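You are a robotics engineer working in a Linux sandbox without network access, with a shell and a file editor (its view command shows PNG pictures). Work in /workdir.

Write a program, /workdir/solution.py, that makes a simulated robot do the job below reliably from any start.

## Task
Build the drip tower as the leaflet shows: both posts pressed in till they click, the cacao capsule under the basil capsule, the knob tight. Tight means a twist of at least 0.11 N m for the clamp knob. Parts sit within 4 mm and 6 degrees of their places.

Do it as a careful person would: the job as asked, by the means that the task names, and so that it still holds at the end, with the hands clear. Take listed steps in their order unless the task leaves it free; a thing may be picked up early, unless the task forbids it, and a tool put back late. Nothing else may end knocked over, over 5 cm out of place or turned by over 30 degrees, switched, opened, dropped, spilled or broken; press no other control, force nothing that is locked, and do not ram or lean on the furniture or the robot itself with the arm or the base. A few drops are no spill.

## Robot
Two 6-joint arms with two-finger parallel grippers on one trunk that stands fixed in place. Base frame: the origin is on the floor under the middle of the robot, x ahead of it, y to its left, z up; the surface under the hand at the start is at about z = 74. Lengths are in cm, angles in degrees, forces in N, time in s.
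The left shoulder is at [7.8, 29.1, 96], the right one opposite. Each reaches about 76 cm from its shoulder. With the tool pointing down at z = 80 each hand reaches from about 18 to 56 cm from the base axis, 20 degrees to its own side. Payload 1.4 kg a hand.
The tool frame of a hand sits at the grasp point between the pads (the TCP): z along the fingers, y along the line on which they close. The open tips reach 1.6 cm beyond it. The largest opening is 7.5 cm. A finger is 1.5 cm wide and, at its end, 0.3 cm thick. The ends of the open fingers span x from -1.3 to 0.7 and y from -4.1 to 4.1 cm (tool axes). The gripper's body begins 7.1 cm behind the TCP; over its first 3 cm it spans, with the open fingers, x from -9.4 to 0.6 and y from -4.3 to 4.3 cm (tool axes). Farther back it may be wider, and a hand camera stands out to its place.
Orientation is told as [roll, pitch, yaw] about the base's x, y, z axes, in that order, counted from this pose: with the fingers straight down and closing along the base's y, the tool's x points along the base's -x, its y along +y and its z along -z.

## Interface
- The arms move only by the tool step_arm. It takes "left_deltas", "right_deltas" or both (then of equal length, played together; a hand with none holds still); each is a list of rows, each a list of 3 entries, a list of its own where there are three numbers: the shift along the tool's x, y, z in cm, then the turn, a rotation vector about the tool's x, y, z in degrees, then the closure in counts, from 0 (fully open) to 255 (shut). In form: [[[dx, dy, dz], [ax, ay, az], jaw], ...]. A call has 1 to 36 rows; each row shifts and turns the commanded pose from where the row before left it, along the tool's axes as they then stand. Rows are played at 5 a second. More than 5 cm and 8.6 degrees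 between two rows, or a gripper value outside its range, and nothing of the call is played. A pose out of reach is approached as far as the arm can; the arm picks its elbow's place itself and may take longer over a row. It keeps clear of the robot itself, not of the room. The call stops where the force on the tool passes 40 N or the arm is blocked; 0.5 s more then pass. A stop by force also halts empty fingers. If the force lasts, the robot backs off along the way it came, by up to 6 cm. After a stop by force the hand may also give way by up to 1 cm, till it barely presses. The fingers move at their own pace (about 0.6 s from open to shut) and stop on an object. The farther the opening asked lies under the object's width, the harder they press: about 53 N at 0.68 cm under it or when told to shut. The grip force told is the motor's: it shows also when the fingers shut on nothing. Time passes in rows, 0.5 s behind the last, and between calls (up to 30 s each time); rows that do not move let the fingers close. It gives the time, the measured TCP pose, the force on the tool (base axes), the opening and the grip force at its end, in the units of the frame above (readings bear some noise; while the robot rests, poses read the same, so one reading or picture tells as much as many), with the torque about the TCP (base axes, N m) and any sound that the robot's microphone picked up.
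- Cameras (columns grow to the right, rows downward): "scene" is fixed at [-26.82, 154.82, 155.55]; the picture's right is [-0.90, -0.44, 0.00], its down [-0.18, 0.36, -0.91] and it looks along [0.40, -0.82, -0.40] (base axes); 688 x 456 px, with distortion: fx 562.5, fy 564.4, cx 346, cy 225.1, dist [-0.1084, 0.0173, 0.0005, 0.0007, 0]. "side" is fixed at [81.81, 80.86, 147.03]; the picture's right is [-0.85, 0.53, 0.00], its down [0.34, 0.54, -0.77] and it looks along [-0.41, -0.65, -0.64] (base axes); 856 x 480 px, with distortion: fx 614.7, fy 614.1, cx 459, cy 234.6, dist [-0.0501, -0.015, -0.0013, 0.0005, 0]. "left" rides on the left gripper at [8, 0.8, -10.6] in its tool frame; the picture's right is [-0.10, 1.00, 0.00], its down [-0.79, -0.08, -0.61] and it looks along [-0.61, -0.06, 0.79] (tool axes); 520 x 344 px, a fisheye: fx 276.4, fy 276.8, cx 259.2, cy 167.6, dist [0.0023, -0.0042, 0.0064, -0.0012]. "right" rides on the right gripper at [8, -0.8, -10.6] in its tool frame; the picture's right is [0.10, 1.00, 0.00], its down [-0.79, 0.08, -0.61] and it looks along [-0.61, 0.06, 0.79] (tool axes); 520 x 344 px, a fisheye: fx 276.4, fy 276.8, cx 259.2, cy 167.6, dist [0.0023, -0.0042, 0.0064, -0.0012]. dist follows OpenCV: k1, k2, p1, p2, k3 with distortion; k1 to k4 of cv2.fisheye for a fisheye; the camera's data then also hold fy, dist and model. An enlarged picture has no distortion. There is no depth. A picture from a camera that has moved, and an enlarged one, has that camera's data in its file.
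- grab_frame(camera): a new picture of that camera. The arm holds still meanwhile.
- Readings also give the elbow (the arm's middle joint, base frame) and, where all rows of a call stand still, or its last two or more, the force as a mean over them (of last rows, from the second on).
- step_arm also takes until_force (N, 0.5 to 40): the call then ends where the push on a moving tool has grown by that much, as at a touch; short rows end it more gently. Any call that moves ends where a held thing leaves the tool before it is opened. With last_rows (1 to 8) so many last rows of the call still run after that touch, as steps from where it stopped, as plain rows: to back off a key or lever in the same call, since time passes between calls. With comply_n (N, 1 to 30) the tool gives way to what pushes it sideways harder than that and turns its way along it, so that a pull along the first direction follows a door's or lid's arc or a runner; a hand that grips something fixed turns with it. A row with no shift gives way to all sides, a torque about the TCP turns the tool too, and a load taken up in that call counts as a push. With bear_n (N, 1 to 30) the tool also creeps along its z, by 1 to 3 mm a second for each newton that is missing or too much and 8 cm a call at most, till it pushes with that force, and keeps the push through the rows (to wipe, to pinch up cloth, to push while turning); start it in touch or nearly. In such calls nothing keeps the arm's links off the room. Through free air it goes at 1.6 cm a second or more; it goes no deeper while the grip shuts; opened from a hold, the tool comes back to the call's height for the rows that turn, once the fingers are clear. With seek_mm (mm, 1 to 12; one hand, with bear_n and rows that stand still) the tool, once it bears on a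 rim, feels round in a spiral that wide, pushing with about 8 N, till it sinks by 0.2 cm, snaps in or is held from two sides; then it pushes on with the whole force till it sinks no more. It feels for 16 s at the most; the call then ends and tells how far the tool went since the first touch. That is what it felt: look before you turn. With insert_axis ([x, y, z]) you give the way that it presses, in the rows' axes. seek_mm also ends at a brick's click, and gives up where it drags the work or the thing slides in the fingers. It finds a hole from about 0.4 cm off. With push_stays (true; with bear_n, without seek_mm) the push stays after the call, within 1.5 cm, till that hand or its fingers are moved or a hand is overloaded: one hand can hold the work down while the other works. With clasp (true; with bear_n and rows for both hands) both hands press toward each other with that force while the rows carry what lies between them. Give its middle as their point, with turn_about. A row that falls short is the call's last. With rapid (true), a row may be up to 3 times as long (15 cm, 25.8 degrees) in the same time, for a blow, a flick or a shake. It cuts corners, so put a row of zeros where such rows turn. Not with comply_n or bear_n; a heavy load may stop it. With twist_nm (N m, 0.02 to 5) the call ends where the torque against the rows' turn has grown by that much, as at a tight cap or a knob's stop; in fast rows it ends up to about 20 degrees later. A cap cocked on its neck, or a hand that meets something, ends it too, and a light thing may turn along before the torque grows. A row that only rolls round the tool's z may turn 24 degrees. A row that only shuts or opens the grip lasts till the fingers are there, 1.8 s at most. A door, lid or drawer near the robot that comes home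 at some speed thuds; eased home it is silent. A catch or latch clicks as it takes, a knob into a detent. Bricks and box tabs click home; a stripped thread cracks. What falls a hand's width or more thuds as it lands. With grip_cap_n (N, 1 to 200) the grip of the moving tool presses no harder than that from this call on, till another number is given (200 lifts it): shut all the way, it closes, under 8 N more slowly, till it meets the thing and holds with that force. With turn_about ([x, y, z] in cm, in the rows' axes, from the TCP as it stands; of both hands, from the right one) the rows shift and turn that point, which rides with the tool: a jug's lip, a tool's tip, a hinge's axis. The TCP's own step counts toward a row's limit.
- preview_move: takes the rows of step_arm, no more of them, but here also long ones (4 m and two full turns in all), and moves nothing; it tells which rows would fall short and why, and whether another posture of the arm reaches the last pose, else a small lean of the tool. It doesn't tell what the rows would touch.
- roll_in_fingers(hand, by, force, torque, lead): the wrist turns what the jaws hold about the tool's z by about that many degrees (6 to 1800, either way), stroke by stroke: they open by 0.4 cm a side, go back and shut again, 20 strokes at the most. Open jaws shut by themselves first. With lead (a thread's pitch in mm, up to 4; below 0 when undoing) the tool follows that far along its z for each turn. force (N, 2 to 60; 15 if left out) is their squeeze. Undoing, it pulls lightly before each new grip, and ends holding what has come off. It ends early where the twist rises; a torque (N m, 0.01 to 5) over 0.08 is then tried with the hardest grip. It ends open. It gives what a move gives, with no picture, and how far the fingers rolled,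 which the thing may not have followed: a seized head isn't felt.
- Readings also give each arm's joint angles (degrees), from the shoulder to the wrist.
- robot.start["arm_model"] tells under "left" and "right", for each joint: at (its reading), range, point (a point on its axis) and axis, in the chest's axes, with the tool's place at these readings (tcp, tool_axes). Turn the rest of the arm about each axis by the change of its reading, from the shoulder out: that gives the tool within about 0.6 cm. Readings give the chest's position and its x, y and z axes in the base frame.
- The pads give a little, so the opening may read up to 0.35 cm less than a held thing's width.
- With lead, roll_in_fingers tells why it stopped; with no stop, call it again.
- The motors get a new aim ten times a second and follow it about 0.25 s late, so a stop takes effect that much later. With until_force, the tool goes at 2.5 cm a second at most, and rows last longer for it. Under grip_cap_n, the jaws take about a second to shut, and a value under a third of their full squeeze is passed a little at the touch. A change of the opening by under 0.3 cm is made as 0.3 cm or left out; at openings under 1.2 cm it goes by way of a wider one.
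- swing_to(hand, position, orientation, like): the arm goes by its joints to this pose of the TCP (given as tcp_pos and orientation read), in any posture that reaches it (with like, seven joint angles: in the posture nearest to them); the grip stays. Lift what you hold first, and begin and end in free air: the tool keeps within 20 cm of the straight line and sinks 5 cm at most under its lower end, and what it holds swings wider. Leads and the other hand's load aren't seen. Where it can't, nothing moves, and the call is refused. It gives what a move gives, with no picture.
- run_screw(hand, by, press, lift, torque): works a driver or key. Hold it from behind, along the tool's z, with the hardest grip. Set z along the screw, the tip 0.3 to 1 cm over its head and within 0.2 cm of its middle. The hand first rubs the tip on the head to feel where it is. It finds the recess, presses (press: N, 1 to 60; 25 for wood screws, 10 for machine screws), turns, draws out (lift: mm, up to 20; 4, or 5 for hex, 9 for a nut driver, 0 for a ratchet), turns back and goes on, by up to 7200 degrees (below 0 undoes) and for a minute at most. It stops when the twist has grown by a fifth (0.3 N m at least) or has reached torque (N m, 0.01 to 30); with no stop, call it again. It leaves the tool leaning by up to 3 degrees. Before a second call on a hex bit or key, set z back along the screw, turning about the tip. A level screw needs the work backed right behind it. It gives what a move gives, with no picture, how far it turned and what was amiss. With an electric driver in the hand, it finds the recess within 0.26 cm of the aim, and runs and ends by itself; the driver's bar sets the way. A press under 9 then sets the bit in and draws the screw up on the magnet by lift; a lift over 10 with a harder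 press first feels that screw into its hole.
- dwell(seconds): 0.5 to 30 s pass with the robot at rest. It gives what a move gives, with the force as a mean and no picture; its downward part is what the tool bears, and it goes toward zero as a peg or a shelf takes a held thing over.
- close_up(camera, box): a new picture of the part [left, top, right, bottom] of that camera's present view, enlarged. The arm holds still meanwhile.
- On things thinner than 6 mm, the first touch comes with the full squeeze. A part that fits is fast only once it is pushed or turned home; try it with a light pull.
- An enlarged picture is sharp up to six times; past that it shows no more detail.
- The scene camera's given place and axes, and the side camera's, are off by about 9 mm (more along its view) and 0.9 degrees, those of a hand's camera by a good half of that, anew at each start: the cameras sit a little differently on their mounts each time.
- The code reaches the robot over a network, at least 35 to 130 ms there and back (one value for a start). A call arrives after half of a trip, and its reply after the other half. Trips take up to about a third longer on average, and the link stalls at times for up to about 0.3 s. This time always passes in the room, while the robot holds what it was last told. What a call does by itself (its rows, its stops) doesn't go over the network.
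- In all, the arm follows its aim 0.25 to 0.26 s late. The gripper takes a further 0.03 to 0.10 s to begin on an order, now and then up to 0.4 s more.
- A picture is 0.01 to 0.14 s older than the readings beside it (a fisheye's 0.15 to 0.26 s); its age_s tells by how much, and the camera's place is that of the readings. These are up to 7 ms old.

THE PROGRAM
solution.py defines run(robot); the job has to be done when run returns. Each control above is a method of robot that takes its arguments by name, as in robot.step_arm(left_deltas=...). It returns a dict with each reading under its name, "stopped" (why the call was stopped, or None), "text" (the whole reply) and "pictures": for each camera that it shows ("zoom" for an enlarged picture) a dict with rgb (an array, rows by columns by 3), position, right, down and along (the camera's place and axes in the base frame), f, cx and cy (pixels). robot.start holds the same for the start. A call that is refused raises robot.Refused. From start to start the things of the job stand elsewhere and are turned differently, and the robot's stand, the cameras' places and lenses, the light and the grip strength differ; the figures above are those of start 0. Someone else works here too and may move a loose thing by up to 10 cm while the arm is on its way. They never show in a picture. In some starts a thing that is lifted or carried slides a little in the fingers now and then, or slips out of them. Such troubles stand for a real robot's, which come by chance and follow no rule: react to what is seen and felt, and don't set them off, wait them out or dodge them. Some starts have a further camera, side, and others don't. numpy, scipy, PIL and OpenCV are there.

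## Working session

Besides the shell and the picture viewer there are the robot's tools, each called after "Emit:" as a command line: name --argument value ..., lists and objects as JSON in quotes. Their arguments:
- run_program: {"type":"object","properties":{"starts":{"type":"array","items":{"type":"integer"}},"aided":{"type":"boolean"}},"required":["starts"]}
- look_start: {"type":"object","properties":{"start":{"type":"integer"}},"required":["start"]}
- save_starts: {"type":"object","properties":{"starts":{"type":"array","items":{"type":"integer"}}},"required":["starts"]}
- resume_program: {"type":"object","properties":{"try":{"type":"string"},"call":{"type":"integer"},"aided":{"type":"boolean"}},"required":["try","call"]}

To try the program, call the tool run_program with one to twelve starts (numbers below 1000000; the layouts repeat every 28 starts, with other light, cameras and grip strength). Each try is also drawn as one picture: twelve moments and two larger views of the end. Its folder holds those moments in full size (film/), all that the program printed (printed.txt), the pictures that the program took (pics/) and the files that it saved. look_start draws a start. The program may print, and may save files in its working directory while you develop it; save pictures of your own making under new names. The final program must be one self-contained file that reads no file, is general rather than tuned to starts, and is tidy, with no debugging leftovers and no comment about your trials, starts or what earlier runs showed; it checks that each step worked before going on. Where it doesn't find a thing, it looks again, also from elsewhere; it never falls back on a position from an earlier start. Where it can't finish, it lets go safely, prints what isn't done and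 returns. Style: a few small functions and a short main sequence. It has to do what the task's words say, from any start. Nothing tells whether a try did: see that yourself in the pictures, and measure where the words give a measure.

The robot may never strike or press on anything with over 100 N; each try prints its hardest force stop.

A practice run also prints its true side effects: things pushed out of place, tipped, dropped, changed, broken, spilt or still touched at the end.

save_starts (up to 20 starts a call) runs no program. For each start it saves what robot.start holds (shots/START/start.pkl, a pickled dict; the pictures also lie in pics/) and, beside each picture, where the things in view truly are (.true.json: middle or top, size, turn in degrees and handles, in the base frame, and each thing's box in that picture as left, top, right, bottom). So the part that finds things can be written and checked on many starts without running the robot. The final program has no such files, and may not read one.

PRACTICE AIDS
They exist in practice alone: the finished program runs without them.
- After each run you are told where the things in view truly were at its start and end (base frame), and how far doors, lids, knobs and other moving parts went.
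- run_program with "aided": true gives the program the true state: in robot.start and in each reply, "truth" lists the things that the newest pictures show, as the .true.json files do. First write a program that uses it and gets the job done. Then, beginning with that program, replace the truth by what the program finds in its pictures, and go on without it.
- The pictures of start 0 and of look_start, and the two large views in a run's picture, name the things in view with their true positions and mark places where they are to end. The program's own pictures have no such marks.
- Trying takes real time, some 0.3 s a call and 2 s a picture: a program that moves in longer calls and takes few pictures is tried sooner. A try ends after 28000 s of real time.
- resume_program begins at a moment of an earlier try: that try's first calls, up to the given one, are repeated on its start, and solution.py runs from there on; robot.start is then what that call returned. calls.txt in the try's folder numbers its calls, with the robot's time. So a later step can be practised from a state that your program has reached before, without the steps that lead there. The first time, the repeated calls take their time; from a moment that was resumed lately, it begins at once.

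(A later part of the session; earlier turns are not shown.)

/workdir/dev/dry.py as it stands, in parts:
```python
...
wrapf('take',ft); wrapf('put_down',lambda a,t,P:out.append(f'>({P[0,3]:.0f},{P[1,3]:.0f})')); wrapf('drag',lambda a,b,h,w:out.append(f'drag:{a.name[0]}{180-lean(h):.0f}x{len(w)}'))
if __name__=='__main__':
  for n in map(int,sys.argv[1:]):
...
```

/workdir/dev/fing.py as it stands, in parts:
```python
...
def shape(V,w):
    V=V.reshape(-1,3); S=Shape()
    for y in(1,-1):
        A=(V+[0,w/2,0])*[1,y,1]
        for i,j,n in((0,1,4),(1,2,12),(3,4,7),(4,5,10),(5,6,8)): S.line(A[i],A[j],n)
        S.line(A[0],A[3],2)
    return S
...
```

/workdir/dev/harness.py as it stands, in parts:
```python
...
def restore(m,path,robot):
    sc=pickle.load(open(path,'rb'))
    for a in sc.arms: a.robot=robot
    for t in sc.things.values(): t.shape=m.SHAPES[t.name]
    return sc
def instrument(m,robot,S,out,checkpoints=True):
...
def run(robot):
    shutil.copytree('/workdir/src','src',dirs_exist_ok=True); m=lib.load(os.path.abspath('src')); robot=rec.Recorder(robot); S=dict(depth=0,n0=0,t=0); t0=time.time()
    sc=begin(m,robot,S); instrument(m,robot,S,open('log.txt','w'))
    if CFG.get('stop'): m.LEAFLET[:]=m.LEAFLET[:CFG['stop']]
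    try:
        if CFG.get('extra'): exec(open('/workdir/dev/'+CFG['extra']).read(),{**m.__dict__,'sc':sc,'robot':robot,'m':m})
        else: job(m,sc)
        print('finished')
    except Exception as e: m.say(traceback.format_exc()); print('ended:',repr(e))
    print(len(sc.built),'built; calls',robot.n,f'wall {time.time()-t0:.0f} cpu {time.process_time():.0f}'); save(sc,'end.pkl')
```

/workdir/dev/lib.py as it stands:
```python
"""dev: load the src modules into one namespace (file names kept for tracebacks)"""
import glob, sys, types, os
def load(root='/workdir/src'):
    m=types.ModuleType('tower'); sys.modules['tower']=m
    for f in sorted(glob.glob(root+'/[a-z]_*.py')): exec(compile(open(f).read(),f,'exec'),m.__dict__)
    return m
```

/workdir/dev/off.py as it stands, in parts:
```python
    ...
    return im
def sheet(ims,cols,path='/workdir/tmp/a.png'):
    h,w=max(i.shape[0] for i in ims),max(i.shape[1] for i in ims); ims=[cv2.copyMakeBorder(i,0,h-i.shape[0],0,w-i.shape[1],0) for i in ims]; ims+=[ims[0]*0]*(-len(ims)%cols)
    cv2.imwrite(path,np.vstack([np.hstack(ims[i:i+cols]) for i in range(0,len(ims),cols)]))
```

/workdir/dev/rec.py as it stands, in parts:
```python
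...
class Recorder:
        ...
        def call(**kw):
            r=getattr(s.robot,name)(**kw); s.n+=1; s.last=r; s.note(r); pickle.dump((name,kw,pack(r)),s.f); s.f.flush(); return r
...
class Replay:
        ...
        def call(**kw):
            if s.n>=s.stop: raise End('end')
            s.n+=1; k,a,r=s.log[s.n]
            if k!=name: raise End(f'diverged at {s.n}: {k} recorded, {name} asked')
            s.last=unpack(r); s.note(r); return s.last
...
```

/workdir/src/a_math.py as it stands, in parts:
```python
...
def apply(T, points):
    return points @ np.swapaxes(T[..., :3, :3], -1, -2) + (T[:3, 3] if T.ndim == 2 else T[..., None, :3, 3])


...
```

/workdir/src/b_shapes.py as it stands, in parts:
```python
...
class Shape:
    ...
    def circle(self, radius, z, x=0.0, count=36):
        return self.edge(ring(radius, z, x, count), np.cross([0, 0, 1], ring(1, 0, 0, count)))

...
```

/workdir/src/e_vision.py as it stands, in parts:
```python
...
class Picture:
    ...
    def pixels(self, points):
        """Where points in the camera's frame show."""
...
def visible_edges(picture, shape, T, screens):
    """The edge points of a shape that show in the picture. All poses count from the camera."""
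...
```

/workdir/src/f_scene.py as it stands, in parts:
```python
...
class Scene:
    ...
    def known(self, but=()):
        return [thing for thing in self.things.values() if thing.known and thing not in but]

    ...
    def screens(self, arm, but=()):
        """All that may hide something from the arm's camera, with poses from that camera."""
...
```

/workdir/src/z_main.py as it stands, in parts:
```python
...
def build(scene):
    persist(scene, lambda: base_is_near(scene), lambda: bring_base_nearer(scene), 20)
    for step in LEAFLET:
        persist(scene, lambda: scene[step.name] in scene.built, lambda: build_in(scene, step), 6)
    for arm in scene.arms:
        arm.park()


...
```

```bash
cd /workdir/runs; grep -v push 013_start1/log.txt | head -60 | cut -c1-200; echo ...; grep push 013_start1/log.txt | sed -n '5,32p' | cut -c1-230 | awk 'NR%3==1'; echo; head -30 013_start3/log.txt | cut -c1-230
```

```text
  94   76.9  missing [] leaning []
  94   76.9  bring_base_nearer
  94   76.9   set_aside small ring arm
  94   76.9    take small ring arm right tilt15 cost1.5
  97   76.9      look right arm:0.91/157 base:0.96/28 knob:0.79/18 arm:0.83/117
 100   76.9      look right arm:0.88/142 knob:0.79/18 arm:0.91/92
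 110   76.9      look right arm:0.84/89 knob:0.81/23 arm:0.93/112
 110   76.9     held w 0.72 f 54.6 [-0.1   0.14 -0.01  0.41 -0.16 -0.47]
 110   76.9    put_down right small ring arm
 113   76.9      look right arm:0.89/89 caps:0.98/79
 119  137.9     let_go right 0.72
 124  138.8      look right arm:0.90/153 caps:0.95/55 caps:0.97/43 knob:0.78/14
 125  145.2  bring_base_nearer
 125  145.2   set_aside large ring arm
 125  145.2    take large ring arm right tilt15 cost2.0
 128  145.2      look right arm:0.83/169 base:0.84/56 rack:0.86/23
 131  145.2      look right arm:0.84/156 base:0.93/20 rack:0.97/23
 141  145.2      look right arm:0.90/92 base:0.91/25 post:0.98/14 rack:0.97/25
 141  145.2     held w 0.76 f 55.6 [-0.05 -0.17  0.05  0.49  0.11  1.33]
 141  145.2    put_down right large ring arm
 144  145.2      look right arm:0.93/92 caps:0.97/74 knob:0.81/66
 152  179.9     let_go right 0.76
 157  180.8      look right arm:0.78/172 caps:0.95/80 knob:0.84/36
 158  187.4  bring_base_nearer
 158  187.4   drag left tower base
 162  187.4     look left base:0.82/95
 190  236.7     look left base:0.83/91 arm:0.90/134
 190  236.7    base [39.48 -3.21] -174 wanted [ 39.34  -3.85 182.71] true [39.5, -3.7, 75.5] yaw-175.0 tilt0 z[74.0, 77.0]
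 191  241.8  build_in small flask
 191  241.8   take small flask left tilt20 cost1.3
 194  241.8     look left flas:0.60/102
 197  241.8     look left flas:0.66/102
 207  241.8     look left flas:0.68/85
 207  241.8    held w 3.1 f 16.2 [-0.19 -0.04  0.06  0.87 -1.37 -0.14]
 207  241.8   insert left small flask
 209  275.2    line_up left small flask
 211  275.2      look left base:0.67/83 flas:0.67/84
 212  275.2      look right base:0.56/116 flas:0.53/57
 219  275.2      look left base:0.71/92 flas:0.66/85
 220  275.2      look right base:0.58/115 flas:0.45/68
 224  286.9     lowered to 0.41 [ 0.07 -0.11] effort [-7.95 10.15 -4.24]
 225  288.1    line_up left small flask
 227  288.1      look left base:0.72/94 flas:0.65/59
 228  288.1      look right base:0.64/115 flas:0.60/34
 235  288.1      look left base:0.68/90 flas:0.60/85
 236  288.1      look right base:0.60/114 flas:0.64/73
 243  288.1      look left base:0.70/92 flas:0.58/85
 244  288.1      look right base:0.61/115 flas:0.57/73
 251  288.1      look left base:0.72/93 flas:0.62/86
 252  288.1      look right base:0.61/115 flas:0.63/72
 259  288.1      look left base:0.68/89 flas:0.62/85
 260  288.1      look right base:0.60/115 flas:0.58/73
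 266  318.9     lowered to 1.11 [0.13 0.05] effort [-5.71  7.27 -2.36]
 267  319.8    line_up left small flask
 269  319.8      look left base:0.66/90 flas:0.65/85
 270  319.8      look right base:0.59/115 flas:0.60/73
 277  319.8      look left base:0.66/94 flas:0.61/86
 278  319.8      look right base:0.62/115 flas:0.62/74
 282  319.8      look left base:0.65/90 flas:0.61/86
 283  319.8      look right base:0.61/115 flas:0.63/73
...
 169  214.8     push [-2.03 -1.5  -7.    0.24 -0.41  0.14] miss [-1.37  0.13 -0.02 -0.02 -1.53 -0.  ] effort [-3.23 -6.48 -6.29  1.07 -0.24  0.49] F [4.9, 3.6, 4.1] w 5.2 z 78.07
 172  219.0     push [-6.11 -9.42 -7.    0.97  0.02  0.25] miss [-1.83  0.31 -0.04 -0.31 -4.1   2.44] effort [ -6.45 -12.2   -5.74   1.05   0.7    0.07] F [7.1, 8.3, 5.6] w 5.32 z 78.15
 175  222.5     push [-15.4   -6.48  -7.    -0.68  -1.35  -0.74] miss [-0.3   0.24  0.1  -0.64 -0.87  0.16] effort [-17.45  -4.4   -7.6   -1.36  -1.81  -0.86] F [8.2, 10.7, 9.3] w 5.28 z 78.16
 178  225.6     push [-17.57  -4.02  -7.    -1.51  -1.88  -0.8 ] miss [ 0.21  0.18  0.14 -0.33 -0.19 -0.3 ] effort [-14.01  -6.08  -7.64  -0.93  -1.04  -0.63] F [10.5, 6.4, 6.7] w 5.28 z 78.19
 181  228.8     push [-12.23  -7.97  -7.    -0.45  -0.62  -0.56] miss [ 0.04  0.12  0.08 -0.21  0.67  0.64] effort [-13.98  -6.47  -7.84  -0.81  -1.17  -0.72] F [7.3, 13.2, 7.2] w 5.28 z 78.14
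 184  231.7     push [-11.14  -8.35  -7.    -0.26  -0.53  -0.64] miss [ 0.26  0.03  0.1  -0.15  0.59 -0.39] effort [-11.13  -7.83  -7.83  -0.37  -0.71  -0.61] F [7.2, 10.7, 6.5] w 5.28 z 78.16
 351  382.9     push [0. 0. 0. 0. 0. 0.] miss [-0.04 -0.02  0.12  0.01 -0.2   0.01] effort [-0.85  0.81 -0.88 -0.3  -0.29  0.01] F [-1.2, 1.5, -0.8] w 3.1 z 83.68

  94   71.8  missing [] leaning []
  94   71.8  bring_base_nearer
  94   71.8   drag left tower base
  97   71.8     look left base:0.91/145 funn:0.86/30 arm:0.95/72 rack:0.98/109
 101  114.9     push [ 0.   0.  -3.5  0.   0.   0. ] miss [-0.    0.03  0.16 -0.07  0.22 -0.14] effort [-1.27  1.16 -4.24 -0.35 -0.31  0.09] F [6.9, -4.0, 3.4] w 3.99 z 78.01
 103  122.3     push [ 0.  0. -7.  0.  0.  0.] miss [ 0.28 -0.12 -0.06  0.38  0.3   1.39] effort [ 5.25 -4.09 -6.54  0.97  1.35 -0.49] F [-8.7, 5.5, 6.2] w 5.21 z 78.09
 104  123.7     push [ 3.68 -2.86 -7.    0.68  0.95 -0.34] miss [ 0.39 -0.15 -0.05  0.67  0.4   2.64] effort [ 5.92 -4.78 -6.98  1.02  1.51 -0.87] F [-3.5, 3.5, 6.0] w 5.31 z 78.10
 105  125.1     push [ 5.25 -4.2  -7.    0.92  1.34 -0.71] miss [ 0.58 -0.2  -0.03  0.79  0.3   3.4 ] effort [ 4.64 -4.89 -7.28  0.88  1.19 -1.21] F [-0.3, 2.7, 6.8] w 5.35 z 78.12
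 106  126.7     push [ 4.82 -4.69 -7.    0.9   1.24 -1.06] miss [ 0.75 -0.27  0.03  0.99 -0.01  4.26] effort [-9.65  3.56 -8.81 -1.51 -2.41 -0.98] F [3.3, -0.5, 6.7] w 5.35 z 78.18
 107  128.3     push [-5.31  1.08 -7.   -0.79 -1.31 -1.  ] miss [ 0.61 -0.38  0.01  0.9   0.75  0.55] effort [-23.35  12.73  -9.21  -4.05  -5.73  -0.29] F [-5.9, 7.4, 5.3] w 5.28 z 78.17
 108  129.6     push [-17.93   9.24  -7.    -3.07  -4.4   -0.51] miss [ 0.45 -0.45  0.04  0.57  1.01 -0.27] effort [  9.9  -12.78  -4.56   2.35   2.74  -1.72] F [-5.9, 8.7, 4.4] w 5.28 z 78.20
 109  130.8     push [ 1.55 -6.18 -7.    0.72  0.6  -1.36] miss [ 0.54 -0.45  0.07  0.88  0.78  0.58] effort [-3.36 -4.05 -8.05 -0.12 -0.49 -1.24] F [3.5, 4.2, 6.3] w 5.28 z 78.23
 110  132.0     push [-1.89 -4.69 -7.    0.13 -0.17 -1.28] miss [ 0.57 -0.49  0.06  0.73  0.72  0.25] effort [-4.28 -4.86 -7.68 -0.1  -0.61 -1.23] F [-0.7, 7.2, 6.1] w 5.25 z 78.22
 111  133.2     push [-3.56 -4.81 -7.   -0.03 -0.47 -1.24] miss [ 0.66 -0.56  0.07  0.49  0.85 -0.18] effort [ 13.25 -20.57  -5.37   3.73   3.92  -1.9 ] F [0.8, 7.5, 4.8] w 5.25 z 78.23
 112  134.4     push [  8.21 -15.84  -7.     2.6    2.6   -1.7 ] miss [ 0.72 -0.65  0.08  0.57  1.52 -2.41] effort [ 30.28 -36.44  -4.64   7.55   8.4   -2.01] F [11.4, 2.4, 7.3] w 5.31 z 78.25
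 113  136.4     push [ 0.   0.  -3.5  0.   0.   0. ] miss [ 0.31 -0.32 -0.06  0.6   0.39  0.09] effort [-17.59  12.77  -5.51  -3.38  -4.28   0.51] F [0.9, -1.4, 3.5] w 5.31 z 78.21
 115  138.6     push [0. 0. 0. 0. 0. 0.] miss [-0.01 -0.03  0.05  0.2  -0.2  -0.  ] effort [-33.53  26.53  -4.18  -6.75  -8.38   1.  ] F [-1.3, 0.8, -0.8] w 3.96 z 78.09
 115  138.6    !! Trouble the left arm cannot reach that far
 115  138.6  Traceback (most recent call last):
  File "/workdir/dev/harness.py", line 79, in run
    else: job(m,sc)
          ~~~^^^^^^
  File "/workdir/dev/harness.py", line 72, in job
    m.build(sc)
    ~~~~~~~^^^^
  File "/workdir/runs/013_start3/src/z_main.py", line 25, in build
    persist(scene, lambda: base_is_near(scene), lambda: bring_base_nearer(scene), 20)
    ~~~~~~~^^^^^^^^^^^^^^^^^^^^^^^^^^^^^^^^^^^^^^^^^^^^^^^^^^^^^^^^^^^^^^^^^^^^^^^^^^
  File "/workdir/runs/013_start3/src/z_main.py", line 11, in persist
    move()
```

```bash
cd /workdir/dev; cat > view.py <<'E'
"""dev: view.py run call.. : replays from the last checkpoint and overlays the looks that end at those calls (SRC=1: present src; RAW=1: no overlay)"""
import os,sys,glob,cv2,pickle,numpy as np
import harness as H, lib, rec
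def replay(run,first,last,hook,src=None):
    run='/workdir/runs/'+glob.glob('/workdir/runs/'+run+'*')[0].split('/')[-1]; m=lib.load(src or run+'/src')
    cks=sorted((int(os.path.basename(f).split('_')[1]),f) for f in glob.glob(run+'/ck_*')); R=rec.Replay(run)
    n0=cks[0][0]-(0 if 't' in R.start and R.start['t'] else cks[0][0])
    n,f=[c for c in cks if c[0]<first][-1]; R.n=n-n0; R.stop=min(R.stop,last-n0); R.last=R.log[R.n][2]
    sc=H.restore(m,f,R); S=dict(depth=0,n0=n0,t=0); H.instrument(m,R,S,open(os.environ.get('LOG','/dev/null'),'w'),False); hook(m,sc,lambda:R.n+n0)
    try: m.build(sc)
    except (rec.End,m.Trouble) as e: print('replay:',repr(e))
    return m,sc
def draw(m,sc,arm,p,k=1,things=None,raw=False):
    im=cv2.resize((255*(p.rgb[:,:,::-1]/255)**.8).astype(np.uint8),None,fx=k,fy=k,interpolation=cv2.INTER_CUBIC)
    for t in [] if raw else things or sc.known():
        T=m.inv(arm.camera)@t.pose; P,_=m.visible_edges(p,t.shape,T,sc.screens(arm,[t])+[(t.shape,T,-.03)])
        for x,y in p.pixels(m.apply(T,P)): cv2.circle(im,(int((x*k+(k-1)/2)*16),int((y*k+(k-1)/2)*16)),20,(255,0,255),-1,cv2.LINE_AA,4)
    return im
def sheet(ims,cols,path='/workdir/tmp/a.png'):
    h,w=max(i.shape[0] for i in ims),max(i.shape[1] for i in ims); ims=[cv2.copyMakeBorder(i,0,h-i.shape[0],0,w-i.shape[1],0) for i in ims]; ims+=[ims[0]*0]*(-len(ims)%cols)
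    cv2.imwrite(path,np.vstack([np.hstack(ims[i:i+cols]) for i in range(0,len(ims),cols)]))
if __name__=='__main__':
    want=list(map(int,sys.argv[2:])); ims=[]
    def hook(m,sc,n):
        W=m.Scene.watch
        def w(s,arm,p,things):
            r=W(s,arm,p,things)
            if n() in want: want.remove(n()); ims.append(draw(m,sc,arm,p,float(os.environ.get('K',1)),raw=os.environ.get('RAW')))
            return r
        m.Scene.watch=w
    while want:
        k=len(want); replay(sys.argv[1],min(want),max(x for x in want if x<min(want)+150),hook,os.environ.get('SRC') and '/workdir/src')
        if len(want)==k: print('no look at',want.pop(0))
    sheet(ims,min(len(ims),int(os.environ.get('C',3))))
E
grep -v push ../runs/013_start1/log.txt | sed -n '60,200p' | grep -v "look" | head -30 | cut -c1-170; grep look ../runs/013_start1/log.txt | awk '$1>350 && $1<400' | cut -c1-150
```

```text
 305  347.5     lowered to 1.07 [0.08 0.02] effort [-5.56  5.18 -1.24]
 306  348.4    line_up left small flask
 350  382.1     lowered to 0.13 [0.19 0.06] effort [-3.9   4.13 -2.57]
 350  382.1   let_go left 3.00
 356  382.9    seated small flask [-0.17  0.01 -0.04] lean 1.3 yaw 104.9 z 76.36 true [36.0, -4.0, 79.6] yaw170.0 tilt0 z[76.4, 82.9]
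 357  389.6  build_in drip funnel
 357  389.6   take drip funnel left tilt45 cost3.4
 376  389.6    held w 4.88 f 15.8 [ 0.01  0.12  0.28  0.04 -0.34  0.01]
 376  389.6   insert left drip funnel
 378  422.7    line_up left drip funnel
 415  449.9     lowered to 1.43 [0.05 0.15] effort [-1.    0.63 -1.9 ]
 416  451.0    line_up left drip funnel
 448  474.0     lowered to 0.81 [0.06 0.13] effort [ 0.58  0.13 -1.21]
 449  475.3    line_up left drip funnel
 485  501.6     lowered to 1.04 [0.02 0.03] effort [-0.36  1.8  -1.95]
 486  502.7    line_up left drip funnel
 519  526.2     lowered to 1.30 [0.14 0.1 ] effort [-1.79  3.06 -0.79]
 520  527.2    line_up left drip funnel
 561  557.8     lowered to 1.51 [0.01 0.1 ] effort [-0.03  0.49  0.3 ]
 562  558.6    line_up left drip funnel
 575  568.1     lowered to 1.45 [0.06 0.11] effort [ 0.26  0.87 -0.29]
 576  569.1    !! Trouble the drip funnel does not go in
 576  569.1  Traceback (most recent call last):
  File "/workdir/dev/harness.py", line 79, in run
    else: job(m,sc)
          ~~~^^^^^^
  File "/workdir/dev/harness.py", line 72, in job
    m.build(sc)
    ~~~~~~~^^^^
  File "/workdir/runs/013_start1/src/z_main.py", line 27, in build
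 355  382.9     look left base:0.76/94 flas:0.58/64
 356  382.9     look right base:0.59/96 flas:0.55/64
 361  389.6     look left funn:0.59/63 rack:0.98/21
 362  389.6     look left funn:0.72/63 rack:0.81/37
 365  389.6     look left funn:0.59/62 rack:0.87/21
 366  389.6     look left funn:0.70/62 rack:0.79/40
 376  389.6     look left funn:0.73/48 rack:0.94/25
 380  422.7      look left flas:0.77/64 funn:0.73/48 base:0.67/71
 381  422.7      look right flas:0.54/63 funn:0.55/24 base:0.60/46
 388  422.7      look left flas:0.74/59 funn:0.74/48 base:0.68/74
 389  422.7      look right flas:0.61/63 funn:0.53/23 base:0.63/44
 396  422.7      look left flas:0.60/58 funn:0.74/48 base:0.68/75
 397  422.7      look right flas:0.59/60 funn:0.44/24 base:0.62/44
```

```bash
cd /workdir; ls; wc -l src/*.py dev/*.py
```

```text
dev
pics
runs
shots
solution.py
src
start0
tmp
   149 src/a_math.py
   161 src/b_shapes.py
    62 src/c_parts.py
   162 src/d_world.py
   179 src/e_vision.py
   141 src/f_scene.py
   203 src/g_arm.py
   266 src/h_find.py
   100 src/i_look.py
   110 src/j_grasp.py
    86 src/k_handle.py
   107 src/l_base.py
   115 src/m_build.py
    37 src/z_main.py
    27 dev/armmodel.py
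    53 dev/ba.py
    32 dev/bot2.py
    11 dev/cal4.py
    44 dev/dry.py
    40 dev/fing.py
    90 dev/geo.py
    82 dev/harness.py
    48 dev/kin.py
    10 dev/kin0.py
    19 dev/layouts.py
     6 dev/lib.py
     9 dev/mont.py
    59 dev/mv.py
    34 dev/off.py
    42 dev/parts0.py
    39 dev/rec.py
    37 dev/t1.py
    18 dev/t2.py
    10 dev/t3.py
    13 dev/t4.py
    10 dev/t5.py
    17 dev/t6.py
    17 dev/t7.py
    11 dev/t8.py
    34 dev/view.py
  2690 total
```

```bash
cd /workdir; cat src/a_math.py src/b_shapes.py src/c_parts.py
```

```text
"""Builds the drip tower with both arms, guided by the two hand cameras.

One Kalman filter holds the pose of every part and the errors of both arms; it is fed by fitting the parts'
edges to pictures. Lengths are in cm, angles in degrees, forces in N. Poses are 4x4 matrices.
"""
import itertools
from collections import namedtuple
from contextlib import contextmanager
from functools import cached_property, lru_cache

import cv2
import numpy as np
from scipy.sparse.csgraph import dijkstra
from scipy.spatial import ConvexHull
from scipy.spatial.transform import Rotation

inv, norm = np.linalg.inv, np.linalg.norm
X, Y, Z = range(3)
TABLE = 74.0
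DEG = np.pi / 180


class Trouble(Exception):
    """A step did not work."""


# ---------------------------------------------------------------- poses

def shift(x=0.0, y=0.0, z=0.0):
    T = np.zeros(np.broadcast(x, y, z).shape + (4, 4)) + np.eye(4)
    T[..., X, 3], T[..., Y, 3], T[..., Z, 3] = x, y, z
    return T


def turn(axis, degrees):
    a, i, j = np.radians(degrees), (axis + 1) % 3, (axis + 2) % 3
    T = np.zeros(np.shape(a) + (4, 4)) + np.eye(4)
    T[..., i, i] = T[..., j, j] = np.cos(a)
    T[..., j, i], T[..., i, j] = np.sin(a), -np.sin(a)
    return T


def pose(R, p):
    T = shift(*p)
    T[:3, :3] = R
    return T


def twist(d):
    """The pose made of the shift d[:3] and the rotation vector d[3:] (radians)."""
    return pose(Rotation.from_rotvec(d[3:]).as_matrix(), d[:3])


def between(A, B):
    """The twist that takes pose A to pose B, in A's axes."""
    D = inv(A) @ B
    return np.concatenate([D[..., :3, 3], Rotation.from_matrix(D[..., :3, :3]).as_rotvec()], -1)


def apply(T, points):
    return points @ np.swapaxes(T[..., :3, :3], -1, -2) + (T[:3, 3] if T.ndim == 2 else T[..., None, :3, 3])


def adjoint(T):
    """Maps a twist in T's axes to one in the base frame."""
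    R = T[:3, :3]
    return np.block([[R, np.cross(T[:3, 3], R.T).T], [np.zeros((3, 3)), R]])


def heading(T):
    return np.degrees(np.arctan2(T[..., Y, X], T[..., X, X]))


def lean(T):
    return np.degrees(np.arccos(np.clip(T[..., Z, Z], -1, 1)))


def wrap(degrees, period=360):
    return (degrees + period / 2) % period - period / 2


def spread(sideways, up, tilt, yaw):
    """Standard deviations of a pose, from cm and degrees."""
    return np.array([sideways, sideways, up, tilt * DEG, tilt * DEG, yaw * DEG])


def pointing(azimuth, tilt):
    """A tool that points down, leaning forward by tilt toward azimuth."""
    return turn(Z, azimuth) @ turn(Y, 180 - np.asarray(tilt, float))


# ---------------------------------------------------------------- kinematics of one arm (side: left 1, right -1)

LOWER = np.array([-148, -88, 18, -88, 2, -118.])
UPPER = np.array([173, 118, 175, 88, 178, 118.])
JOINT_AXES = (Z, Y, Y, Y, X, Z)
UPPER_ARM, FOREARM, WRIST_LINK, ELBOW_BEND = 26.4, 25.225, 7.4, 13.77
WRIST_TO_TOOL = shift(4.4, 0, 16.63)


def shoulder(side):
    return shift(6, 30 * side, 96)


def senses(side):
    return np.array([-side, 1, 1, 1, -side, -side])


def links(side, q):
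    """The frames behind the six joints and the tool's frame, seen from the shoulder."""
    angles = (q - [0, 0, ELBOW_BEND, -ELBOW_BEND, 90, 0]) * senses(side)
    steps = shift(), shift(2), shift(z=UPPER_ARM), shift(z=FOREARM), shift(z=WRIST_LINK), shift()
    frames = [np.eye(4)]
    for j, (step, axis) in enumerate(zip(steps, JOINT_AXES)):
        frames.append(frames[-1] @ step @ turn(axis, angles[..., j]))
    return np.stack(frames[1:] + [frames[-1] @ WRIST_TO_TOOL], -3)


def joint_lines(side, frames):
    """A point on each joint's axis, and the axis."""
    axes = np.stack([frames[..., j, :3, axis] for j, axis in enumerate(JOINT_AXES)], -2)
    return frames[..., :6, :3, 3], axes * senses(side)[:, None]


def solve_joints(side, T):
    """The joint angles for the tool pose T seen from the shoulder; nan where it is out of reach."""
    x, y, z = np.moveaxis((T @ inv(WRIST_TO_TOOL))[..., :3, 3], -1, 0)
    swing = np.arctan2(y, x)
    M = turn(Z, -np.degrees(swing)) @ T
    pitch = np.arctan2(M[..., X, Z], M[..., Z, Z]) % (2 * np.pi)
    r, z = np.hypot(x, y) - 2 - WRIST_LINK * np.sin(pitch), z - WRIST_LINK * np.cos(pitch)
    k = (r * r + z * z - UPPER_ARM ** 2 - FOREARM ** 2) / (2 * UPPER_ARM * FOREARM)
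    elbow = np.arccos(np.where(np.abs(k) <= 1, k, np.nan))
    lift = np.arctan2(r, z) - np.arctan2(FOREARM * np.sin(elbow), UPPER_ARM + FOREARM * np.cos(elbow))
    angles = np.stack([swing, lift, elbow, pitch - lift - elbow, -np.arcsin(np.clip(M[..., Y, Z], -1, 1)),
                       np.arctan2(M[..., Y, X], M[..., Y, Y])], -1)
    return np.degrees(angles) * senses(side) + [0, 0, ELBOW_BEND, -ELBOW_BEND, 90, 0]


def joint_room(q):
    """How far the joints are from their limits; negative where q can't be reached."""
    return np.nan_to_num(np.minimum(q - LOWER, UPPER - q).min(-1), nan=-99)


def gravity_levers(side, q):
    """The lever of the hand's weight about each joint, in units of 30 cm."""
    frames = links(side, q)
    points, axes = joint_lines(side, frames)
    return -np.cross(axes, (frames[..., 5, :, :] @ shift(z=7))[..., None, :3, 3] - points)[..., Z] / 30


# ---------------------------------------------------------------- shapes

def corners(width, depth, z, x=0.0):
    return np.array([[x + i * width / 2, j * depth / 2, z] for i, j in ((1, 1), (-1, 1), (-1, -1), (1, -1))])


def ring(radius, z, x=0.0, count=20):
    a = np.arange(count) * 2 * np.pi / count
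    return np.c_[x + radius * np.cos(a), radius * np.sin(a), np.full(count, z)]


class Solid:
    """A convex solid, perhaps with an upright bore; a clear one hides nothing."""

    def __init__(self, vertices, bore=0.0, x=0.0, clear=False):
        planes = ConvexHull(vertices).equations
        self.planes = planes[np.unique(planes.round(3), axis=0, return_index=True)[1]]
        self.vertices, self.bore, self.x, self.clear = vertices, bore, x, clear
        self.middle = vertices.mean(0)
        self.radius = norm(vertices - self.middle, axis=1).max()

    def distance(self, points):
        outside = (points @ self.planes[:, :3].T + self.planes[:, 3]).max(1)
        return np.maximum(outside, self.bore - np.hypot(points[:, X] - self.x, points[:, Y])) if self.bore else outside

    def hides(self, points, eye, grow):
        """Which lines of sight from the points to the eye pass through the solid, grown by a margin."""
        rays, hidden = eye - points, np.zeros(len(points), bool)
        nearest = np.clip(((self.middle - points) * rays).sum(1) / (rays * rays).sum(1), 0, 1)
        close = norm(points + nearest[:, None] * rays - self.middle, axis=1) < self.radius + abs(grow)
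        if close.any() and not self.clear:
            points, rays = points[close], rays[close]
            slope = rays @ self.planes[:, :3].T + 1e-12
            t = (grow - self.planes[:, 3] - points @ self.planes[:, :3].T) / slope
            ends = np.where(slope < 0, t, 0).max(1).clip(0), np.where(slope > 0, t, 1).min(1).clip(None, 1)
            off_axis = np.max([norm((points + t[:, None] * rays)[:, :2] - [self.x, 0], axis=1) for t in ends], 0)
            hidden[close] = (ends[0] < ends[1]) & (off_axis > (self.bore - grow if self.bore else -1))
        return hidden


class Shape:
    """A thing's sharp edges (points with directions), round walls and solids, in its own frame.

    symmetry tells in how many turns about its z it looks the same; 24 stands for a round thing.
    """

    def __init__(self, symmetry=24):
        self.points, self.directions, self.walls, self.solids = np.zeros((0, 3)), np.zeros((0, 3)), [], []
        self.symmetry = symmetry

    def edge(self, points, directions):
        self.points = np.vstack([self.points, points])
        self.directions = np.vstack([self.directions, np.broadcast_to(directions, points.shape)])
        return self

    def line(self, a, b, count=8):
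        a, b = np.array(a, float), np.array(b, float)
        return self.edge(a + np.outer(np.linspace(.12, .88, count), b - a), (b - a) / norm(b - a))

    def circle(self, radius, z, x=0.0, count=36):
        return self.edge(ring(radius, z, x, count), np.cross([0, 0, 1], ring(1, 0, 0, count)))

    def rectangle(self, width, depth, z, x=0.0, count=8):
        c = corners(width, depth, z, x)
        for i in range(4):
            self.line(c[i], c[i - 1], count)
        return self

    def solid(self, *vertices, **options):
        self.solids.append(Solid(np.vstack(vertices), **options))
        return self

    def block(self, width, depth, low, high, x=0.0, count=8, ends=(1, 1), uprights=None, bore=0.0):
        foot, top = corners(width, depth, low, x), corners(width, depth, high, x)
        for a, b in zip(foot, top):
            self.line(a, b, uprights or max(3, count // 2))
        for z in np.compress(ends, (low, high)):
            self.rectangle(width, depth, z, x, count)
        return self.solid(foot, top, bore=bore, x=x)

    def drum(self, radius, low, high, x=0.0, top=None, ends=(1, 1), count=6, **options):
        rims = (radius, low), (top or radius, high)
        for r, z in np.compress(ends, rims, 0):
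            self.circle(r, z, x, 36 if r > 1 else 16)
        if count:
            self.walls.append((x, *rims, count))
        return self.solid(*[ring(r, z, x) for r, z in rims], x=x, **options)

    def outline(self, eye):
        """The sharp edges and the walls' silhouettes as seen from the eye."""
        view = Shape().edge(self.points, self.directions)
        for x, (r0, z0), (r1, z1), count in self.walls:
            k = (r0 + (r1 - r0) * (eye[Z] - z0) / (z1 - z0)) / np.hypot(eye[X] - x, eye[Y])
            for side in (1, -1) if abs(k) < 1 else ():
                a = np.arctan2(eye[Y], eye[X] - x) + side * np.arccos(k)
                view.line(*[(x + r * np.cos(a), r * np.sin(a), z) for r, z in ((r0, z0), (r1, z1))], count)
        return view.points, view.directions

    @cached_property
    def skin(self):
        """Points spread over the solids, for clearance checks."""
        layers = []
        for solid in self.solids:
            foot, top = (half[::1 + len(half) // 20] for half in np.split(solid.vertices, 2))
            layers += list(np.linspace(foot, top, 2 + int(norm(top[0] - foot[0]) / 2)))
        return np.vstack(layers)

    @cached_property
    def bounds(self):
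        """The middle of a ball that holds the shape, and its radius."""
        middle = (self.skin.min(0) + self.skin.max(0)) / 2
        return middle, norm(self.skin - middle, axis=1).max()


# ---------------------------------------------------------------- the gripper, in the tool's frame

FINGER_OUTLINE = np.array([[-5, .21, -3.67], [-.73, -.01, 1.29], [.67, -.01, 1.47], [.72, .27, 1.46],
                           [.66, .78, -1.17], [.66, 2.38, -4.97]])
FINGER_SECTIONS = (1.5, -.65, .28), (-1.2, -2.9, .8), (-3.7, -5.4, 1.9), (-5, -9.4, 2.4), (-6.4, -9.4, 2.1)
PAD = shift(.05, 0, 1.1)


def camera_mount(side):
    """The hand camera's pose in the tool's frame, as drawn."""
    axes = [[-.0975 * side, -.787, -.6093], [.9952, -.077 * side, -.06 * side], [0, -.6122, .7907]]
    return pose(Rotation.from_matrix(axes).as_matrix(), (7.95, .775 * side, -10.585))


def finger_sections(width, side):
    """Cross-sections of one finger from tip to root (height, back edge and thickness in FINGER_SECTIONS)."""
    return np.array([[[x, side * (width / 2 + y), z] for x in (.7, back) for y in (0, thick)]
                     for z, back, thick in FINGER_SECTIONS])


@lru_cache(256)
def gripper_shape(width):
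    shape = Shape()
    for side in (1, -1):
        outline = (FINGER_OUTLINE + [0, width / 2, 0]) * [1, side, 1]
        for a, b, count in zip(outline, outline[1:], (12, 4, 2, 7, 10)):
            shape.line(a, b, count)
        sections = finger_sections(width, side)
        shape.solid(*sections[:2]).solid(*sections[1::2]).solid(*sections[3:])
    shape.solid(corners(10.2, 9.4, -5.9, -4.4), corners(10.2, 9.4, -9, -4.4))
    return shape.solid(ring(3.2, -9, -4.4), ring(4.5, -26, -4.4))


def gripper_balls(width):
    """Balls (middle and radius) that stand for the hand in clearance checks."""
    points = []
    for side in (1, -1):
        sections = finger_sections(width, side)
        points += [np.linspace(a, b, n, endpoint=False) for a, b, n in zip(sections, sections[1:], (4, 2, 1, 1))]
        points += [(sections[1:, :2] + sections[1:, 2:]) / 2]
    points = np.vstack([p.reshape(-1, 3) for p in points])
    body = [(x, y, -7.6, 2.1) for x in (-.9, -4.4, -7.9) for y in (-3, 0, 3)]
    wrist = [(-4.4, 0, -11.5, 3.6), (-4.4, 0, -16.6, 4.4), (-9, 0, -16.6, 4)]
    camera = [(.5, 0, -12.3, 1.4), (3, 0, -12.3, 1.4), (5.5, 0, -12.3, 1.6), (8.3, 0, -11.8, 2.5)]
    return np.vstack([np.c_[points, np.zeros(len(points))], body, wrist, camera])


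# ---------------------------------------------------------------- the parts; z counts from a part's foot

BASE, FLASK, FUNNEL, GLASS, FILTER = 'tower base', 'small flask', 'drip funnel', 'infusion glass', 'stem filter'
CACAO, BASIL, SPREADER, KNOB = 'cacao capsule', 'basil capsule', 'drip spreader', 'clamp knob'
LONG_POST, SHORT_POST, SMALL_ARM, LARGE_ARM = 'long post', 'short post', 'small ring arm', 'large ring arm'
RESERVOIR, LID, NEEDLE = 'rum reservoir', 'reservoir lid', 'valve needle'
FUNNEL_RACK, POST_RACK = 'funnel rack', 'post rack'

RECESS_X, SOCKET_X, ARM_REACH = 3.53, -4.98, 8.5


def ring_arm(outer, inner):
    """The origin lies under the middle of the collar, and x points to the ring."""
    shape = Shape(1).block(3.18, 3.18, 0, 1.55, count=5, bore=1.1).rectangle(2.1, 2.1, 1.55, count=4)
    shape.drum(outer, 0, .95, ARM_REACH, bore=inner, count=2).circle(inner, 0, ARM_REACH).circle(inner, .95, ARM_REACH)
    for y in (-.9, .9):
        for z in (0, .95):
            shape.line((1.6, y, z), (ARM_REACH - outer, y, z))
    return shape.solid(corners(3.6, 1.8, 0, 3.3), corners(3.6, 1.8, .95, 3.3))


def beaker(radius, height, flange, level):
    shape = Shape().drum(radius, 1.0, height, ends=(0, 1), count=10, bore=radius - .15, clear=True)
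    return shape.drum(flange, level - .4, level, bore=radius, count=0).drum(.5, 0, 1.0, ends=(0, 0), count=0, clear=True)


def post(shoulder_at, top):
    shape = Shape(4).block(2.79, 2.79, 2.1, shoulder_at, count=5, uprights=12)
    return shape.block(1.88, 1.88, shoulder_at, top, count=4).block(1.35, 1.35, 0, 2.1, count=3, ends=(1, 0))


def capsule():
    return Shape().drum(2.16, 0, 2.12).circle(.365, 2.12, count=12)


SHAPES = {
    BASE: Shape(1).block(19.98, 11.59, 0, 2.95, count=20, uprights=4, ends=(0, 1)).rectangle(19.98, 11.59, 2.38, count=20)
                 .circle(3.0, 2.95, RECESS_X).rectangle(1.42, 1.42, 2.95, SOCKET_X, 4),
    FLASK: Shape().drum(2.79, 0, 3.68, ends=(1, 0), clear=True).drum(2.79, 3.68, 5.54, top=1.5, ends=(0, 0), clear=True)
                  .drum(1.5, 5.54, 6.42, ends=(0, 1), count=3, clear=True),
    FUNNEL: Shape().drum(2.4, 1.81, 3.09, count=4).drum(.5, 0, 1.81, top=2.4, ends=(0, 0), count=0),
    GLASS: beaker(2.43, 6.77, 2.99, 3.46),
    RESERVOIR: beaker(2.73, 7.3, 3.3, 3.26),
    FILTER: Shape().drum(2.18, 0, .43, ends=(0, 1), count=0).drum(.29, .43, 7.25, ends=(0, 0), count=12),
    CACAO: capsule(),
    BASIL: capsule(),
    SPREADER: Shape().drum(2.56, .49, 1.58, count=3).circle(.5, 1.58, count=12).drum(2.1, 0, .49, ends=(0, 0), count=0),
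    LID: Shape().drum(2.88, .57, 1.5, count=3).circle(.3, 1.5, count=12).drum(2.4, 0, .57, ends=(0, 0), count=0),
    KNOB: Shape().drum(1.55, 1.3, 2.48, ends=(0, 1), count=4).drum(1.39, 0, 1.3, ends=(1, 0), count=4),
    NEEDLE: Shape().drum(.855, 6.49, 7.9).drum(.22, 0, 6.49, ends=(0, 0), count=14),
    LONG_POST: post(13.57, 15.18).rectangle(1.41, 1.41, 15.18, count=4),
    SHORT_POST: post(10.33, 11.79).drum(.36, 11.79, 13.1, ends=(0, 0), count=4),
    SMALL_ARM: ring_arm(3.47, 2.71),
    LARGE_ARM: ring_arm(3.75, 3.01),
    FUNNEL_RACK: Shape(1).block(26.04, 8.4, 0, 4.45, -10.02, 16, ends=(0, 1), uprights=5)
                        .circle(2.73, 4.45, -9.02).circle(3.02, 4.45, -18.81),
    POST_RACK: Shape(1).block(19, 5.58, 0, 4.47, count=16, ends=(0, 1), uprights=5),
}
RACKED = {FUNNEL_RACK: {FUNNEL: shift(z=3.6)},
          POST_RACK: {LONG_POST: shift(-6.5, 0, 2.45), SHORT_POST: shift(z=2.45), NEEDLE: shift(6.55, 0, .5)}}
```

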